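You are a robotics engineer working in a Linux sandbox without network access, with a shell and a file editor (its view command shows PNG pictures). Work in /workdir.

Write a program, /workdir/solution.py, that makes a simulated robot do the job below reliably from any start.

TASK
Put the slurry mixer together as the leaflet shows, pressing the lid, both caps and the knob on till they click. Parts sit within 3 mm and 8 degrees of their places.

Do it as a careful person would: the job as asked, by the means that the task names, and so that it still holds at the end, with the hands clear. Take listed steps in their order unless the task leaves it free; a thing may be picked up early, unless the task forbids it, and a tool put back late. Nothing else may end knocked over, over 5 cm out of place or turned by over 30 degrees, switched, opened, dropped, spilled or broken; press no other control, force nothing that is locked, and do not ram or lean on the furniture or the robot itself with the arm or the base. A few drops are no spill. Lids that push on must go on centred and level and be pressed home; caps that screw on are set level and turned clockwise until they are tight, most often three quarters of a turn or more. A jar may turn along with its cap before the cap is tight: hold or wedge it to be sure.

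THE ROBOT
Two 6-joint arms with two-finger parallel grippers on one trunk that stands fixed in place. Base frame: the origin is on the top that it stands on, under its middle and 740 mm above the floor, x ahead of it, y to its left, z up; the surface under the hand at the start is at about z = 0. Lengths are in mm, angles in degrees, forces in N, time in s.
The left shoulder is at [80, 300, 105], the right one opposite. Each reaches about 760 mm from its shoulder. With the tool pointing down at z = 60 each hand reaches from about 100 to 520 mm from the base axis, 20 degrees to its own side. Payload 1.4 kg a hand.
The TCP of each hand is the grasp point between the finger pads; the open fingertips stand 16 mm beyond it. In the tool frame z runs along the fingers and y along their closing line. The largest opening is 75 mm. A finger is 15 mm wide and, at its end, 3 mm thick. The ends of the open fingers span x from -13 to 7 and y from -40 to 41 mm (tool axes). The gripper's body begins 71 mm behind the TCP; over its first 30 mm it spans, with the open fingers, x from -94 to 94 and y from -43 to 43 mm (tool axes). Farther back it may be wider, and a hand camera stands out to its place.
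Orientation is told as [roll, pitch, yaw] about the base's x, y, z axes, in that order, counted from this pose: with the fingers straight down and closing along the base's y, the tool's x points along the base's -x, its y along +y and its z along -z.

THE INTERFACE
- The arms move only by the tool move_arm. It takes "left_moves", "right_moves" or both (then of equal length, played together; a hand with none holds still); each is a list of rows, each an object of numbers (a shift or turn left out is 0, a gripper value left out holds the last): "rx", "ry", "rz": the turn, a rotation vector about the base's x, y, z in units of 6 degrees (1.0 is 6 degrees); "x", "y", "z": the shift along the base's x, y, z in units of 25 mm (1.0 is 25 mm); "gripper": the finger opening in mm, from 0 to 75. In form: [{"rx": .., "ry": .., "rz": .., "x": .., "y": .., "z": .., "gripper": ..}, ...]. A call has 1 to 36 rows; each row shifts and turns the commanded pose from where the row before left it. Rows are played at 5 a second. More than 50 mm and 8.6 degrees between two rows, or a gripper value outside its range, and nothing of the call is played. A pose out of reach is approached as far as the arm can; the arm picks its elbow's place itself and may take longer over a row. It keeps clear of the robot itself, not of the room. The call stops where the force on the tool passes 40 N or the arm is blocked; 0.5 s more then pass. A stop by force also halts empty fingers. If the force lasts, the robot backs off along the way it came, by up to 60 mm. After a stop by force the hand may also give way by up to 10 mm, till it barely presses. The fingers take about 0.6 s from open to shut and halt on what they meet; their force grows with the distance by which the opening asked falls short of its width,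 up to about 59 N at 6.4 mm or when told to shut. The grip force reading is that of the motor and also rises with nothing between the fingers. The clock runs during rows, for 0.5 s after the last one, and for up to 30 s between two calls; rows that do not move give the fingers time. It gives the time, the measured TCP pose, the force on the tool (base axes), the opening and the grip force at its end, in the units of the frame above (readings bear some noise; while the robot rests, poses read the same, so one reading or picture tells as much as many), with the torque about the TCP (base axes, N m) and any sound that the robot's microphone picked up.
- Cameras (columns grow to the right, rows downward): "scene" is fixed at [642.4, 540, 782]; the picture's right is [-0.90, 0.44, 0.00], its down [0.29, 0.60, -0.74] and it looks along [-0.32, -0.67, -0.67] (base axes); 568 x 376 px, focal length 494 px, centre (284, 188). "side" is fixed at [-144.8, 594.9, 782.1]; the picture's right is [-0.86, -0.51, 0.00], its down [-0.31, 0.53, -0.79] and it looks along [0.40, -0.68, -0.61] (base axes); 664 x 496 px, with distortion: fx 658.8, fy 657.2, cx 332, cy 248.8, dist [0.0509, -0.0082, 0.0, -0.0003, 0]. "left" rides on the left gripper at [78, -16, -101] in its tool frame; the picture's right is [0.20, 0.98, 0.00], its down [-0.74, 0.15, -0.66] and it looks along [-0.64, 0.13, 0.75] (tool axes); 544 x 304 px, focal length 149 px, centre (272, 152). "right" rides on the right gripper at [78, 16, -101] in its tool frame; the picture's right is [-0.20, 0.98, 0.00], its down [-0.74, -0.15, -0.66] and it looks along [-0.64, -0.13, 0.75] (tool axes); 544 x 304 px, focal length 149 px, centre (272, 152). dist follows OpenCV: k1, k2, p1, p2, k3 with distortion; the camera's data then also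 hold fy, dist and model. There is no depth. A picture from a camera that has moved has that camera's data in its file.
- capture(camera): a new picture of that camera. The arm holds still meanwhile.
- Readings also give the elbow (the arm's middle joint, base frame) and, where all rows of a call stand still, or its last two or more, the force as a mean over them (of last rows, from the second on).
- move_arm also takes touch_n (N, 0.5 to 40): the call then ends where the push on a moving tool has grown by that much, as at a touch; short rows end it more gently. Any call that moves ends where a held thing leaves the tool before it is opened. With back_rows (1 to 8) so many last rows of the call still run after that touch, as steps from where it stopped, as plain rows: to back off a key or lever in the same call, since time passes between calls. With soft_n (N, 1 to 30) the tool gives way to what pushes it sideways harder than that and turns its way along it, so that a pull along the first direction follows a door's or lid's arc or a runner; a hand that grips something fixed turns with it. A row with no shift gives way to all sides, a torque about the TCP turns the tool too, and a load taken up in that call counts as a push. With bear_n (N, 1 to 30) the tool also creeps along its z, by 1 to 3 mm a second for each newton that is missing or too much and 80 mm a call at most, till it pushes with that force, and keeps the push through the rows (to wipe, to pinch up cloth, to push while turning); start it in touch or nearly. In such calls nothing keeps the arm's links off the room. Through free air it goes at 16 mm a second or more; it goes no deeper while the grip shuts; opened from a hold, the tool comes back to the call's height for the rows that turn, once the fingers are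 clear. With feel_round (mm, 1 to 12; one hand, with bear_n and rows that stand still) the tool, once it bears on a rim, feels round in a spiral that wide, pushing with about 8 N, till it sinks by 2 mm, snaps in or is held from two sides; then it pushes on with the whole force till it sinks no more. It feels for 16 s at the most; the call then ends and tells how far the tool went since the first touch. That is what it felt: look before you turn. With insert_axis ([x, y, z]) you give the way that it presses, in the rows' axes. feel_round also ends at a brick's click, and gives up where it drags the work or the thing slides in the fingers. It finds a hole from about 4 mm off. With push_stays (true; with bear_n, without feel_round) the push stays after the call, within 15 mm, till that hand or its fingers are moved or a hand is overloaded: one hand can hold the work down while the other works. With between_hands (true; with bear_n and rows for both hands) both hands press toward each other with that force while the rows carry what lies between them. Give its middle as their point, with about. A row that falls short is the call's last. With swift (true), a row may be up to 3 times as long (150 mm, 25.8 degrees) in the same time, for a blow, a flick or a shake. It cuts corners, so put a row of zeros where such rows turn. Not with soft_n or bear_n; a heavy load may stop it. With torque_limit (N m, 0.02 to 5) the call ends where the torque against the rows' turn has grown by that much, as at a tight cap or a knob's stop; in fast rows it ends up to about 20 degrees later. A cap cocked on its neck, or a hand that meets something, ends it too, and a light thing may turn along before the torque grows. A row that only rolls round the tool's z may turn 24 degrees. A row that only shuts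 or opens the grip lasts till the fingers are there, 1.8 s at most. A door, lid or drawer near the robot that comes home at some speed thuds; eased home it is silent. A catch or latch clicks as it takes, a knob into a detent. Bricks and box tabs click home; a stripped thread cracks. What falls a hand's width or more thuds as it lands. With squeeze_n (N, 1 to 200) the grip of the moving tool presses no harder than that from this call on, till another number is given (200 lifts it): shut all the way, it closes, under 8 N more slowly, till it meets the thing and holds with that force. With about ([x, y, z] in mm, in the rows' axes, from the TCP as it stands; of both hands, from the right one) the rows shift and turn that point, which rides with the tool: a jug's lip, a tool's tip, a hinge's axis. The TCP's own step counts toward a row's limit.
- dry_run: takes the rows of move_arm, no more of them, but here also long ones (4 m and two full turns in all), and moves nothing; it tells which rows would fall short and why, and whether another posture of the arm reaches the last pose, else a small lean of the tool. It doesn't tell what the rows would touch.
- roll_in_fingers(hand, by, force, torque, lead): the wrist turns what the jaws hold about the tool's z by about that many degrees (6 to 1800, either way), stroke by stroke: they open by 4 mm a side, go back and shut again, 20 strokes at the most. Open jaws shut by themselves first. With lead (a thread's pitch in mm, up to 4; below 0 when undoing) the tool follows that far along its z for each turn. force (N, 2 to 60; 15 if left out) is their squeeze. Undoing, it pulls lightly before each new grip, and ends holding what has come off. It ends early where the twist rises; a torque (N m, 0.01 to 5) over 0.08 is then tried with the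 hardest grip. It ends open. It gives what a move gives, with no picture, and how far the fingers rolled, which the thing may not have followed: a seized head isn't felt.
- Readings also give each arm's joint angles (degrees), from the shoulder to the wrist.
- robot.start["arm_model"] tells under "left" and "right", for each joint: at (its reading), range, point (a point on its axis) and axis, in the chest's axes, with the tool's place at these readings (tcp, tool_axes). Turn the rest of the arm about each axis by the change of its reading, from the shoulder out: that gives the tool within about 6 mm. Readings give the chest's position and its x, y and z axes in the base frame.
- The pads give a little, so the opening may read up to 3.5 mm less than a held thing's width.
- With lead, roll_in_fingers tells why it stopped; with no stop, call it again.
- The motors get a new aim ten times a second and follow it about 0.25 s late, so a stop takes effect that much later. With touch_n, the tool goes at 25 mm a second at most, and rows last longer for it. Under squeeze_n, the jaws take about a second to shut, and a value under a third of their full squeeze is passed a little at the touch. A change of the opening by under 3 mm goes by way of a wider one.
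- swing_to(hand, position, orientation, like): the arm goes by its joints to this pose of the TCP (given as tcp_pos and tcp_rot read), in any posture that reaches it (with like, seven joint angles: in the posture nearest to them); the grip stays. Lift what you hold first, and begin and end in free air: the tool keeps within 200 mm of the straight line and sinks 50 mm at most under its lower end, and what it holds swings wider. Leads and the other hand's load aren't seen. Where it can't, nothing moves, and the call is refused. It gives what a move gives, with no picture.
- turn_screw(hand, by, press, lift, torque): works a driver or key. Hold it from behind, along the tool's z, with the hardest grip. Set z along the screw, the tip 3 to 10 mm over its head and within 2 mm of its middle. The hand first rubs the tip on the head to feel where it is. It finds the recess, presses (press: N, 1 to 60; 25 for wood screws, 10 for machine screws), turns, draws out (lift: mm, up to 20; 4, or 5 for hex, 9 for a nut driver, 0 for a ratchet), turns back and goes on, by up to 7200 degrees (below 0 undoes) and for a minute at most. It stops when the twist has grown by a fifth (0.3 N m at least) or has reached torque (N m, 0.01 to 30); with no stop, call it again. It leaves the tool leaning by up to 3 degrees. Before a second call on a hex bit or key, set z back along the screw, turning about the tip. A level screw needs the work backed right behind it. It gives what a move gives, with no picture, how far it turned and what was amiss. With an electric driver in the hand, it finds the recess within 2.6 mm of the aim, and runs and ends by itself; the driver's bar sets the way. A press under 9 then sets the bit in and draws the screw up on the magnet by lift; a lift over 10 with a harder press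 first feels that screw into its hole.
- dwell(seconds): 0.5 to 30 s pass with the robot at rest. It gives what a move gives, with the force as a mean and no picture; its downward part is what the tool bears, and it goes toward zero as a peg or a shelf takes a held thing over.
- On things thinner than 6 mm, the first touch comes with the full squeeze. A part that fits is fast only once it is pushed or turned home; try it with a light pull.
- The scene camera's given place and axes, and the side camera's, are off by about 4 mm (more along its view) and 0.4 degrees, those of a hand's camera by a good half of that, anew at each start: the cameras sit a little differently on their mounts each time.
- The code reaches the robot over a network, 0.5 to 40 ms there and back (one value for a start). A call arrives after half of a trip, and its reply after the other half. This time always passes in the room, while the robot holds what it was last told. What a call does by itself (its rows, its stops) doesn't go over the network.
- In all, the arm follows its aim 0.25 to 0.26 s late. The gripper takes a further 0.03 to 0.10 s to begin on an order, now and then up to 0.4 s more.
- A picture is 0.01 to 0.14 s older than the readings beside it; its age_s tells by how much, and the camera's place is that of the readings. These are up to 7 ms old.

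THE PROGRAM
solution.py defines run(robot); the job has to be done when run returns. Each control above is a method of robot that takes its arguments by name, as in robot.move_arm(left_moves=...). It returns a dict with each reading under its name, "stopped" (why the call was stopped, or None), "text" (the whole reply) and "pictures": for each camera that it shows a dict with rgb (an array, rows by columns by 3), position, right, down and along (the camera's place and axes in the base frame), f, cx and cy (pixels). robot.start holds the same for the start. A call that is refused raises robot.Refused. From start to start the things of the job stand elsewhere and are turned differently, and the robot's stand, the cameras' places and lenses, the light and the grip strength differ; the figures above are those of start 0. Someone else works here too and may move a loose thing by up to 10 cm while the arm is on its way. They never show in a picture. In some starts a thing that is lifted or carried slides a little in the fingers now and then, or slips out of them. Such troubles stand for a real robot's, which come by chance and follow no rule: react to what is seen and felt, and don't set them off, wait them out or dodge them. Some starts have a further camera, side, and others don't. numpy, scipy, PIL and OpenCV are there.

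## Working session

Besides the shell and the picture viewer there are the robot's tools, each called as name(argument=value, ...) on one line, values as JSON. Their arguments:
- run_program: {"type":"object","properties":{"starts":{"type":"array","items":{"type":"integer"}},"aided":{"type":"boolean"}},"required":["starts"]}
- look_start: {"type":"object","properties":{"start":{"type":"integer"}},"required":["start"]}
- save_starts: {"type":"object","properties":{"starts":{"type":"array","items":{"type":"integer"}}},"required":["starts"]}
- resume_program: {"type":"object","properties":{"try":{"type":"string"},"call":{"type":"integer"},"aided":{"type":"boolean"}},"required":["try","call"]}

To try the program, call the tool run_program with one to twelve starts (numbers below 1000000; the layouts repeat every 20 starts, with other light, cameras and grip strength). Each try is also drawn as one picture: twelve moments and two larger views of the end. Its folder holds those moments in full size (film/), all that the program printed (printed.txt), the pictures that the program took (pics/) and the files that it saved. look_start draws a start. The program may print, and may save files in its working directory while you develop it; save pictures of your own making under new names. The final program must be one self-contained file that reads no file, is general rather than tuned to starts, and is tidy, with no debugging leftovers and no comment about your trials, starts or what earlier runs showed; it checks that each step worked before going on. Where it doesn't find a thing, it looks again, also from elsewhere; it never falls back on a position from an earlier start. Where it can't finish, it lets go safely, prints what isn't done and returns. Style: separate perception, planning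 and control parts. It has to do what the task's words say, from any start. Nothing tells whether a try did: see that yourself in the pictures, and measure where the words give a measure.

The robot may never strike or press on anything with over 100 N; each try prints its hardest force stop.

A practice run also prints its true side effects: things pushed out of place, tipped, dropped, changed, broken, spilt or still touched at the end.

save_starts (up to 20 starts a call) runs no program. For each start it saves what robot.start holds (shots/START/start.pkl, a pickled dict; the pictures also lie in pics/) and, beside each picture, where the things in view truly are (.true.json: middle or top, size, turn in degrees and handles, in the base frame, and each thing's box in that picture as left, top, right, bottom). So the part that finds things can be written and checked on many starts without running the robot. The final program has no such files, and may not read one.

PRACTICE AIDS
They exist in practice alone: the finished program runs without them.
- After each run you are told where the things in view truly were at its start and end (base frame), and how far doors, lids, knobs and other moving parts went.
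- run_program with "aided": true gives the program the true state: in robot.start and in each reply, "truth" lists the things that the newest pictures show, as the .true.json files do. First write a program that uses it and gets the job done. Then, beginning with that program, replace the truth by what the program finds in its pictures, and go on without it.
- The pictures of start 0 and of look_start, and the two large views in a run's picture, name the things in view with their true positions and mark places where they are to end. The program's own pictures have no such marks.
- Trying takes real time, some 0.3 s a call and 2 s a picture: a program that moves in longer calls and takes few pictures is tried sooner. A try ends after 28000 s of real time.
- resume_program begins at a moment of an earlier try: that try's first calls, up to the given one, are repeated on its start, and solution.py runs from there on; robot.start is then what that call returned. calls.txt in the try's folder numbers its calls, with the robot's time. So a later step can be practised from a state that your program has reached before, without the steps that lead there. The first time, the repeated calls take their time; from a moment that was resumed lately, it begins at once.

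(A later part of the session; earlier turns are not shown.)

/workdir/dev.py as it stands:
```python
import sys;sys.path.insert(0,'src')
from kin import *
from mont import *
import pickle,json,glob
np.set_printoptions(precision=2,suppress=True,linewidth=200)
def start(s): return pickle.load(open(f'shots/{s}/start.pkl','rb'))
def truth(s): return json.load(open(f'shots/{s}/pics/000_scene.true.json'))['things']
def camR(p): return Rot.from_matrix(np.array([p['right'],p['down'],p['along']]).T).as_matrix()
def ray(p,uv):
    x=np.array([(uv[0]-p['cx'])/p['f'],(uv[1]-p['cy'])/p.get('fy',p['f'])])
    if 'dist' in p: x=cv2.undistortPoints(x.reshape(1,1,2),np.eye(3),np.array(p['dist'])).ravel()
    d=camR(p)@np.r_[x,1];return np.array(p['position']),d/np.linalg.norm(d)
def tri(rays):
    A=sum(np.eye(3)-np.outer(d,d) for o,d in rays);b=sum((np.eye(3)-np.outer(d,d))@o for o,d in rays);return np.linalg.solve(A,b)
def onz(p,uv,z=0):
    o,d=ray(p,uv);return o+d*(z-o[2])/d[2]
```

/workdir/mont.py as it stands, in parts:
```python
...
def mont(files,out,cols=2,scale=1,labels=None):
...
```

run_program(starts=[0,3,7,13], aided=true)

```text
start 0: the program ran to its end; ended at 430 s after 188 calls; force stops 0; side effects: none; picture: runs/005_start0/film.png
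truly, at the start (base frame, mm): mixer jug middle [241.0, -196.0, 55.0], turned -107.0 degrees; square shaft middle [465.0, 19.0, 81.0], turned -84.0 degrees; wire beater middle [136.0, -25.0, 15.0], turned -157.0 degrees; beater spacer middle [467.0, 116.0, 6.0], turned 41.0 degrees; wire beater middle [367.0, 26.0, 15.0], turned -46.0 degrees; shaft bush middle [455.0, -137.0, 12.0], turned 134.0 degrees; mixer crank middle [376.0, -103.0, 12.0], turned 79.0 degrees; mixer lid middle [398.0, -235.0, 13.0], turned -73.0 degrees; shaft cap middle [497.0, -213.0, 8.0], turned -129.0 degrees; crank knob middle [235.0, -33.0, 14.0], turned -84.0 degrees; spout cap middle [491.0, -321.0, 8.0], turned 17.0 degrees; broccoli crown middle [386.0, 279.0, 29.0], turned -146.0 degrees; broccoli crown middle [386.0, 207.0, 29.0], turned -99.0 degrees; pineapple chunk middle [312.0, 279.0, 18.0], turned -177.0 degrees; pineapple chunk middle [313.0, 206.0, 18.0], turned -130.0 degrees; vegetable board middle [314.0, 207.0, 5.0], turned -90.0 degrees
truly, at the end (base frame, mm): mixer jug middle [241.0, -196.0, 55.0], turned -107.0 degrees; square shaft middle [462.0, 20.0, 81.0], turned -83.0 degrees; wire beater middle [136.0, -25.0, 15.0], turned -157.0 degrees; beater spacer middle [467.0, 116.0, 6.0], turned 41.0 degrees; wire beater middle [367.0, 26.0, 15.0], turned -46.0 degrees; shaft bush middle [455.0, -137.0, 12.0], turned 134.0 degrees; mixer crank middle [376.0, -103.0, 12.0], turned 79.0 degrees; mixer lid middle [398.0, -235.0, 13.0], turned -73.0 degrees; shaft cap middle [497.0, -213.0, 8.0], turned -129.0 degrees; crank knob middle [235.0, -33.0, 14.0], turned -84.0 degrees; spout cap middle [491.0, -321.0, 8.0], turned 17.0 degrees; broccoli crown middle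 [386.0, 279.0, 29.0], turned -146.0 degrees; pineapple chunk middle [312.0, 279.0, 18.0], turned -177.0 degrees; broccoli crown middle [386.0, 207.0, 29.0], turned -99.0 degrees; pineapple chunk middle [313.0, 206.0, 18.0], turned -130.0 degrees; mushroom cap middle [242.0, 279.0, 21.0], turned 121.0 degrees
right  t 0.8 cmd [ 398.7 -292.2  122.3] err [ 0.1  0.3 -0.1] [ 0.1 -0.  -0. ] f [-0.9  0.6 -0.3] w 75.0 None [] 0.3
right  t 2.7 cmd [ 330. -270.  210.] err [-1.1  0.6  2.7] [0.8 0.6 0.5] f [ 2.6 -2.   3.6] w 39.9 None [] 0.8
right  t 311.1 cmd [253.3  37.7 215. ] err [  5.9   8.1 -11.9] [ 0.  -0.4 -2.2] f [-1.6  0.4 -1.5] w 39.9 None [] 0.8
left  t 316.6 cmd [399.5 292.  115.2] err [ 0.  -0.2  0. ] [0. 0. 0.] f [ 0.8  0.  -0.1] w 75.0 None [] 0.4
left  t 318.5 cmd [330. 270. 210.] err [-4.  -1.3  1.6] [-0.5  1.  -0.6] f [2.7 1.3 3.1] w 39.9 None [] 1.2
left  t 426.5 cmd [416.5  50.  215. ] err [-2.9  2.5 -8.2] [ 1.6  2.7 -2.1] f [ 6.  -2.6  4.3] w 39.9 None [] 0.5

start 3: the program ran to its end; ended at 321 s after 186 calls; force stops 0; side effects: none; picture: runs/005_start3/film.png
truly, at the start (base frame, mm): mixer jug middle [360.0, -135.0, 55.0], turned -90.0 degrees; square shaft middle [479.0, -51.0, 81.0], turned -89.0 degrees; wire beater middle [205.0, -5.0, 15.0], turned -66.0 degrees; beater spacer middle [196.0, -137.0, 6.0], turned 168.0 degrees; wire beater middle [378.0, 33.0, 15.0], turned -77.0 degrees; shaft bush middle [167.0, -236.0, 12.0], turned -55.0 degrees; mixer crank middle [261.0, -121.0, 12.0], turned -163.0 degrees; mixer lid middle [348.0, -284.0, 13.0], turned -7.0 degrees; shaft cap middle [484.0, -202.0, 8.0], turned 123.0 degrees; crank knob middle [85.0, -134.0, 14.0], turned -43.0 degrees; spout cap middle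 [219.0, -222.0, 8.0], turned -74.0 degrees; broccoli crown middle [386.0, 279.0, 29.0], turned -146.0 degrees; broccoli crown middle [386.0, 207.0, 29.0], turned -99.0 degrees; pineapple chunk middle [312.0, 279.0, 18.0], turned -177.0 degrees; pineapple chunk middle [313.0, 206.0, 18.0], turned -130.0 degrees; vegetable board middle [314.0, 207.0, 5.0], turned -90.0 degrees
truly, at the end (base frame, mm): mixer jug middle [360.0, -137.0, 55.0], turned -87.0 degrees; square shaft middle [479.0, -51.0, 81.0], turned -89.0 degrees; wire beater middle [205.0, -5.0, 15.0], turned -66.0 degrees; beater spacer middle [196.0, -137.0, 6.0], turned 168.0 degrees; wire beater middle [378.0, 33.0, 15.0], turned -77.0 degrees; shaft bush middle [167.0, -236.0, 12.0], turned -55.0 degrees; mixer crank middle [261.0, -121.0, 12.0], turned -163.0 degrees; mixer lid middle [348.0, -284.0, 13.0], turned -7.0 degrees; shaft cap middle [484.0, -202.0, 8.0], turned 123.0 degrees; crank knob middle [85.0, -134.0, 14.0], turned -43.0 degrees; spout cap middle [219.0, -222.0, 8.0], turned -74.0 degrees; broccoli crown middle [386.0, 279.0, 29.0], turned -146.0 degrees; pineapple chunk middle [312.0, 279.0, 18.0], turned -177.0 degrees; broccoli crown middle [386.0, 207.0, 29.0], turned -99.0 degrees; pineapple chunk middle [313.0, 206.0, 18.0], turned -130.0 degrees; mushroom cap middle [242.0, 279.0, 21.0], turned 121.0 degrees
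right  t 0.8 cmd [ 398.5 -291.6  122.6] err [ 0.1  0.3 -0.1] [0. 0. 0.] f [0.4 0.1 0.8] w 75.0 None [] 0.3
right  t 2.7 cmd [ 330. -270.  210.] err [-3.5 -1.2  3.2] [0.5 0.4 1. ] f [ 3.  -1.4  4.1] w 40.0 None [] 0.8
right  t 196.5 cmd [ 139.  -219.7  215. ] err [ 52.4 -73.4 -22.4] [-22.3   1.6  19.9] f [ 1.1 -0.1  1.7] w 40.0 None [] 0.3
left  t 201.8 cmd [398.2 292.3 115.4] err [ 0.1 -0.1  0. ] [-0.1 -0.   0. ] f [-0.8  0.2  0.6] w 75.0 None [] 0.4
left  t 203.7 cmd [330. 270. 210.] err [-1.6  0.9  1.1] [-0.6  0.6 -0.8] f [ 3.2 -0.3  4. ] w 40.0 None [] 1.2
left  t 316.8 cmd [242.2 -50.8 215. ] err [ 1.5  3.  -3.4] [1.5 0.4 1.8] f [ 1.6 -4.3  4.6] w 40.0 None [] 0.5

start 7: the program ran to its end; ended at 383 s after 189 calls; force stops 0; side effects: none; picture: runs/005_start7/film.png
truly, at the start (base frame, mm): mixer jug middle [348.0, -127.0, 55.0], turned -160.0 degrees; square shaft middle [461.0, -2.0, 81.0], turned -67.0 degrees; wire beater middle [187.0, 29.0, 15.0], turned 172.0 degrees; beater spacer middle [205.0, -310.0, 6.0], turned 176.0 degrees; wire beater middle [324.0, 19.0, 15.0], turned 61.0 degrees; shaft bush middle [154.0, -318.0, 12.0], turned 97.0 degrees; mixer crank middle [146.0, -69.0, 12.0], turned 56.0 degrees; mixer lid middle [326.0, -287.0, 13.0], turned -132.0 degrees; shaft cap middle [214.0, -94.0, 8.0], turned -87.0 degrees; crank knob middle [181.0, -144.0, 14.0], turned -143.0 degrees; spout cap middle [80.0, -181.0, 8.0], turned 8.0 degrees; broccoli crown middle [386.0, 279.0, 29.0], turned -146.0 degrees; broccoli crown middle [386.0, 207.0, 29.0], turned -99.0 degrees; pineapple chunk middle [312.0, 279.0, 18.0], turned -177.0 degrees; pineapple chunk middle [313.0, 206.0, 18.0], turned -130.0 degrees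; vegetable board middle [314.0, 207.0, 5.0], turned -90.0 degrees
truly, at the end (base frame, mm): mixer jug middle [348.0, -127.0, 55.0], turned -160.0 degrees; square shaft middle [461.0, -2.0, 81.0], turned -67.0 degrees; wire beater middle [187.0, 29.0, 15.0], turned 172.0 degrees; beater spacer middle [205.0, -310.0, 6.0], turned 176.0 degrees; wire beater middle [324.0, 19.0, 15.0], turned 61.0 degrees; shaft bush middle [154.0, -318.0, 12.0], turned 97.0 degrees; mixer crank middle [146.0, -69.0, 12.0], turned 56.0 degrees; mixer lid middle [326.0, -287.0, 13.0], turned -132.0 degrees; shaft cap middle [214.0, -94.0, 8.0], turned -87.0 degrees; crank knob middle [181.0, -144.0, 14.0], turned -143.0 degrees; spout cap middle [80.0, -181.0, 8.0], turned 8.0 degrees; broccoli crown middle [386.0, 279.0, 29.0], turned -146.0 degrees; broccoli crown middle [386.0, 207.0, 29.0], turned -99.0 degrees; pineapple chunk middle [312.0, 279.0, 18.0], turned -177.0 degrees; pineapple chunk middle [313.0, 206.0, 18.0], turned -130.0 degrees; mushroom cap middle [242.0, 279.0, 21.0], turned 121.0 degrees
right  t 0.8 cmd [ 400.1 -293.2  122.1] err [0.2 0.3 0. ] [0. 0. 0.] f [0.2 0.3 0.6] w 75.0 None [] 0.3
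right  t 2.8 cmd [ 330. -270.  210.] err [-2.7  0.5  1.5] [0.6 1.  0.6] f [ 2.9 -0.4  3.1] w 40.0 None [] 0.8
right  t 272.8 cmd [202.4 -86.2 215. ] err [   8.  -351.8   69. ] [-14.8   5.4 -91. ] f [-2.9 -1.1 -5.3] w 40.0 None [] 1.0
left  t 275.0 cmd [397.6 292.7 115.4] err [ 0.1 -0.1  0. ] [0. 0. 0.] f [ 0.7 -0.5  0. ] w 75.0 None [] 0.4
left  t 277.1 cmd [330. 270. 210.] err [-3.6 -2.1  0.4] [-0.2  1.1 -0.5] f [2.6 0.5 2.6] w 40.0 None [] 1.0
left  t 378.9 cmd [245.7 -76.6 215. ] err [  1.6   1.3 -10.3] [ 2.1  1.5 -0.8] f [ 4.3 -5.2  3.8] w 40.0 None [] 0.6

start 13: the program ran to its end; ended at 405 s after 186 calls; force stops 0; side effects: none; picture: runs/005_start13/film.png
truly, at the start (base frame, mm): mixer jug middle [337.0, -138.0, 55.0], turned -90.0 degrees; square shaft middle [466.0, 32.0, 81.0], turned -93.0 degrees; wire beater middle [262.0, 11.0, 15.0], turned -99.0 degrees; beater spacer middle [220.0, -194.0, 6.0], turned 60.0 degrees; wire beater middle [373.0, 6.0, 15.0], turned -77.0 degrees; shaft bush middle [188.0, 41.0, 12.0], turned 171.0 degrees; mixer crank middle [303.0, -261.0, 12.0], turned 114.0 degrees; mixer lid middle [458.0, -259.0, 13.0], turned -98.0 degrees; shaft cap middle [432.0, -123.0, 8.0], turned -46.0 degrees; crank knob middle [204.0, -104.0, 14.0], turned 52.0 degrees; spout cap middle [157.0, -64.0, 8.0], turned 36.0 degrees; broccoli crown middle [386.0, 279.0, 29.0], turned -146.0 degrees; broccoli crown middle [386.0, 207.0, 29.0], turned -99.0 degrees; pineapple chunk middle [312.0, 279.0, 18.0], turned -177.0 degrees; pineapple chunk middle [313.0, 206.0, 18.0], turned -130.0 degrees; vegetable board middle [314.0, 207.0, 5.0], turned -90.0 degrees
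truly, at the end (base frame, mm): mixer jug middle [337.0, -138.0, 55.0], turned -90.0 degrees; square shaft middle [466.0, 32.0, 81.0], turned -93.0 degrees; wire beater middle [262.0, 11.0, 15.0], turned -99.0 degrees; beater spacer middle [220.0, -194.0, 6.0], turned 60.0 degrees; wire beater middle [373.0, 6.0, 15.0], turned -77.0 degrees; shaft bush middle [188.0, 41.0, 12.0], turned 171.0 degrees; mixer crank middle [303.0, -261.0, 12.0], turned 114.0 degrees; mixer lid middle [458.0, -259.0, 13.0], turned -98.0 degrees; shaft cap middle [432.0, -123.0, 8.0], turned -46.0 degrees; crank knob middle [204.0, -104.0, 14.0], turned 52.0 degrees; spout cap middle [157.0, -64.0, 8.0], turned 36.0 degrees; broccoli crown middle [386.0, 279.0, 29.0], turned -146.0 degrees; pineapple chunk middle [312.0, 279.0, 18.0], turned -177.0 degrees; broccoli crown middle [386.0, 207.0, 29.0], turned -99.0 degrees; pineapple chunk middle [313.0, 206.0, 18.0], turned -130.0 degrees; mushroom cap middle [242.0, 279.0, 21.0], turned 121.0 degrees
right  t 0.8 cmd [ 400.4 -292.9  122.3] err [0.1 0.2 0. ] [-0.  -0.1  0. ] f [1.1 0.3 0.3] w 75.0 None [] 0.3
right  t 2.8 cmd [ 330. -270.  210.] err [-3.6  0.6  2.7] [0.5 1.  0.7] f [ 2.  -0.7  3.8] w 40.0 None [] 0.9
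right  t 285.7 cmd [ 165.4 -330.9  215. ] err [3.6 0.3 9.1] [-3.5  1.6  0.3] f [ 1.3  0.7 -1.2] w 40.0 None [] 1.2
left  t 289.8 cmd [400.5 292.3 114.7] err [0.1 0.  0. ] [0. 0. 0.] f [ 0.4 -0.2  0. ] w 75.0 None [] 0.4
left  t 292.0 cmd [330. 270. 210.] err [ 0.3 -0.7  0.7] [-0.6  1.2 -0.6] f [4.1 1.4 3.6] w 40.0 None [] 1.2
left  t 401.1 cmd [250.1 -49.8 215. ] err [-4.4 -0.3 -5.2] [ 1.8  1.2 -2.2] f [ 2.5 -4.3  4. ] w 40.0 None [] 0.6
```

```bash
ls /workdir/runs
```

```text
002_start0
003_start0
003_start1
004_start0
005_start0
005_start13
005_start3
005_start7
```

```bash
cd /workdir; python3 - <<'E'
from dev import *
for s in [0,3,7,13]:
    L=pickle.load(open(f'runs/005_start{s}/log.pkl','rb'));pe=0;n=0;t0=0
    for i,e in enumerate(L):
        if e[0]!='move':continue
        h=e[2];o=e[5];err=np.array(o[h+'_tcp_pos'])-e[3]
        extra=[l for l in o['text'].split('\n') if not l.startswith(('left_','right_','time','chest','right joints allow','left joints allow'))]
        if (np.linalg.norm(err-pe)>28 or extra) and n<5: n+=1;print(s,i,h,e[3],err,o[h+'_joint angles'],e[6][-1] if len(e)>6 else '',extra,len(e[6]) if len(e)>6 else '',o['time']-t0)
        pe=err;t0=o['time']
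E
```

```text
3 10 right [ 206.96 -241.82   88.16] [11.64 17.12 34.34] [10.8, -45.9, 0.0, 137.3, 56.8, 66.5, -33.2] [  8.3  -59.1  149.38  51.31  71.95 -21.36] ["right hand out of reach, approached as far as the arm can: row 23 (row 23: the arm would meet the robot's body; short by 7.0 mm and 3.0 degrees)"] 31 5.199999999999999
3 18 right [160.01 -77.95 133.31] [  74.59 -133.65   28.09] [31.2, -8.7, 0.0, 103.9, 86.9, 82.8, -54.5] [ 76.92   1.02 102.74  79.17  94.04 -54.01] ['right hand out of reach, approached as far as the arm can: row 10 (row 10: joint 4 at its end (1 is at the shoulder); short by 6.0 mm and 2.0 degrees)'] 25 2.6000000000000014
3 20 right [ 277.8  -244.32  110.5 ] [-36.2   25.32  48.  ] [28.3, -7.4, 0.0, 103.5, 87.0, 82.7, -56.0] [ -6.76 -18.02 126.51  64.36  47.32 -79.5 ] ['right hand out of reach, approached as far as the arm can: row 2 (row 2: joint 4 at its end (1 is at the shoulder); short by 10.0 mm and 3.0 degrees)'] 28 0.8999999999999986
3 22 right [ 147.95 -257.24   78.65] [93.35 38.74 79.95] [28.5, -7.4, 0.0, 103.5, 87.0, 82.7, -55.9] [  2.09 -71.06 149.06  70.35  68.75 -30.45] ['right hand out of reach, approached as far as the arm can: row 1 (row 1: joint 4 at its end (1 is at the shoulder); short by 5.0 mm and 1.0 degrees)'] 22 0.7000000000000028
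3 24 right [ 329.43 -135.62  160.61] [-87.93 -83.08  -2.01] [28.4, -7.4, 0.0, 103.5, 87.0, 82.7, -55.9] [ 29.6  -19.34 120.31  36.2   85.29  -5.07] ['right hand out of reach, approached as far as the arm can: row 1 (row 1: joint 4 at its end (1 is at the shoulder); short by 8.0 mm and 0.0 degrees)'] 25 0.7999999999999972
7 6 right [ 190.9  -297.46   55.18] [23.8  -0.14 40.42] [0.2, -34.2, 0.0, 134.6, 62.9, 82.8, -25.2] [ -2.84 -41.16 146.29  58.91  78.17 -35.62] ["right hand out of reach, approached as far as the arm can: row 15 (row 15: the arm would meet the robot's body; short by 9.0 mm and 1.0 degrees)"] 22 3.6000000000000005
7 10 right [ 397.35 -146.47  160.22] [ 4.85  2.57 52.08] [26.5, 22.4, 0.0, 56.5, 86.0, 102.1, 30.5] [23.71 23.24 67.43 79.55 94.02 22.14] ['right hand out of reach, approached as far as the arm can: row 18 (row 18: joint 4 at its end (1 is at the shoulder); short by 6.0 mm and 2.0 degrees)'] 25 4.299999999999999
7 69 right [ 207.5  -331.34   54.98] [-3.3  27.04 55.82] [-1.3, -38.3, 0.0, 133.0, 66.4, 85.3, -19.5] [ -6.8  -38.01 145.66  54.2  103.31  35.09] ["right hand out of reach, approached as far as the arm can: row 8 (row 8: the arm would meet the robot's body; short by 2.0 mm and 5.0 degrees)"] 25 2.3000000000000114
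7 81 right [412.04 -18.62 211.86] [-16.34 -48.88  46.84] [33.8, 22.3, 0.0, 47.4, 86.1, 75.1, -58.7] [38.87 16.99 70.26 55.17 90.96  1.25] ['right hand out of reach, approached as far as the arm can: row 17 (row 17: joint 4 at its end (1 is at the shoulder); short by 12.0 mm and 1.0 degrees)'] 24 4.0
7 83 right [ 220.51 -198.25  177.86] [147.19 101.05  78.14] [32.5, 14.9, 0.0, 57.2, 87.3, 75.1, -60.5] [ 31.73 -27.63 113.48  71.41  88.03  -4.69] ['right hand out of reach, approached as far as the arm can: row 3 (row 3: joint 4 at its end (1 is at the shoulder); short by 10.0 mm and 1.0 degrees)'] 18 1.1999999999999886
13 14 right [ 191.4  -228.88   52.22] [ 6.9  32.68 18.98] [37.8, -23.9, 0.0, 134.7, 56.9, 87.9, -12.1] [ 28.23 -33.24 143.93  53.44  87.97  -7.1 ] ["right hand out of reach, approached as far as the arm can: row 6 (row 6: the arm would meet the robot's body; short by 10.0 mm and 3.0 degrees)"] 13 1.7999999999999972
13 16 right [207.96  40.67 203.77] [13.34 24.83 18.03] [67.1, 27.3, 0.0, 47.1, 86.4, 95.4, 12.9] [67.9  16.28 67.45 77.55 99.89 26.88] ['right hand out of reach, approached as far as the arm can: row 27 (row 27: joint 4 at its end (1 is at the shoulder); short by 11.0 mm and 0.0 degrees)'] 31 6.0
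13 44 right [ 410.25 -309.93  123.52] [ 9.75 20.13  8.88] [8.0, 26.8, 0.0, 70.0, 86.3, 90.0, -64.9] [  6.39  24.23  76.38  81.84  93.97 -58.35] ['right hand out of reach, approached as far as the arm can: row 16 (row 16: joint 4 at its end (1 is at the shoulder); short by 5.0 mm and 5.0 degrees)'] 20 3.799999999999997
13 78 right [381.82   8.52 143.  ] [13.68 -0.32 21.8 ] [41.2, 40.0, 0.0, 40.3, 86.6, 73.4, -60.4] [ 42.38  38.69  47.48  83.42  73.86 -56.52] ['right hand out of reach, approached as far as the arm can: row 28 (row 28: joint 4 at its end (1 is at the shoulder); short by 5.0 mm and 2.0 degrees)'] 34 6.199999999999989
```

```bash
cd /workdir; cat >> dev.py <<'E'
def pics(run):
    L=pickle.load(open(run+'/log.pkl','rb'));out=[];o=None
    for e in L:
        if e[0]=='move': o=e[5];mv=e
        elif e[0]=='pic': out.append(dict(e[3],cam=e[2],o=o,tag=e[1],truth=e[4].get('truth'),mv=mv))
    return out
def proj(p,X):
    C=(np.asarray(X,float)-p['position'])@camR(p);return C[...,:2]/C[...,2:]*p['f']+[p['cx'],p['cy']],C[...,2]
def upright(p,c,half,n=320):
    d=np.array(c,float)-p['position'];D=np.linalg.norm(d);d/=D;r=np.cross(d,[0,0,1]);r/=np.linalg.norm(r);dn=np.cross(d,r)
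    a=np.linspace(-half,half,n);U,V=np.meshgrid(a,a)
    uv,_=proj(p,np.array(c)+U[...,None]*r+V[...,None]*dn)
    return cv2.remap(np.ascontiguousarray(p['rgb'][...,::-1]),uv[...,0].astype('f4'),uv[...,1].astype('f4'),cv2.INTER_CUBIC)
E
python3 - <<'E'
from dev import *
A=[p for s in [0,3,7,13] for p in pics(f'runs/005_start{s}') if p['cam'] in('left','right')]
ims=[]
for k,half,dz in [(2,50,0),(3,25,0),(5,30,0),(6,45,0),(7,60,0),(1,22,70),(1,35,-60)]:
    c=[]
    for p in A:
        X=np.array(p['truth'][k]['centre'])+[0,0,dz];uv,z=proj(p,X)
        if z>20 and 40<uv[0]<504 and 30<uv[1]<280 and not(150<uv[0]<400 and uv[1]>115):
            d=X-p['position'];c.append((np.sqrt(z*np.linalg.norm(d)),-d[2]/np.linalg.norm(d),p,X))
    c.sort(key=lambda x:x[0]);sel=c[:3]+sorted(c[3:25],key=lambda x:x[1])[:3]
    ims+=[(255*(upright(x[2],x[3],half,260)/255)**.75).astype('u1') for x in sel]
mont(ims,'v/a.png',6)
E
```

```text
(no output)
```

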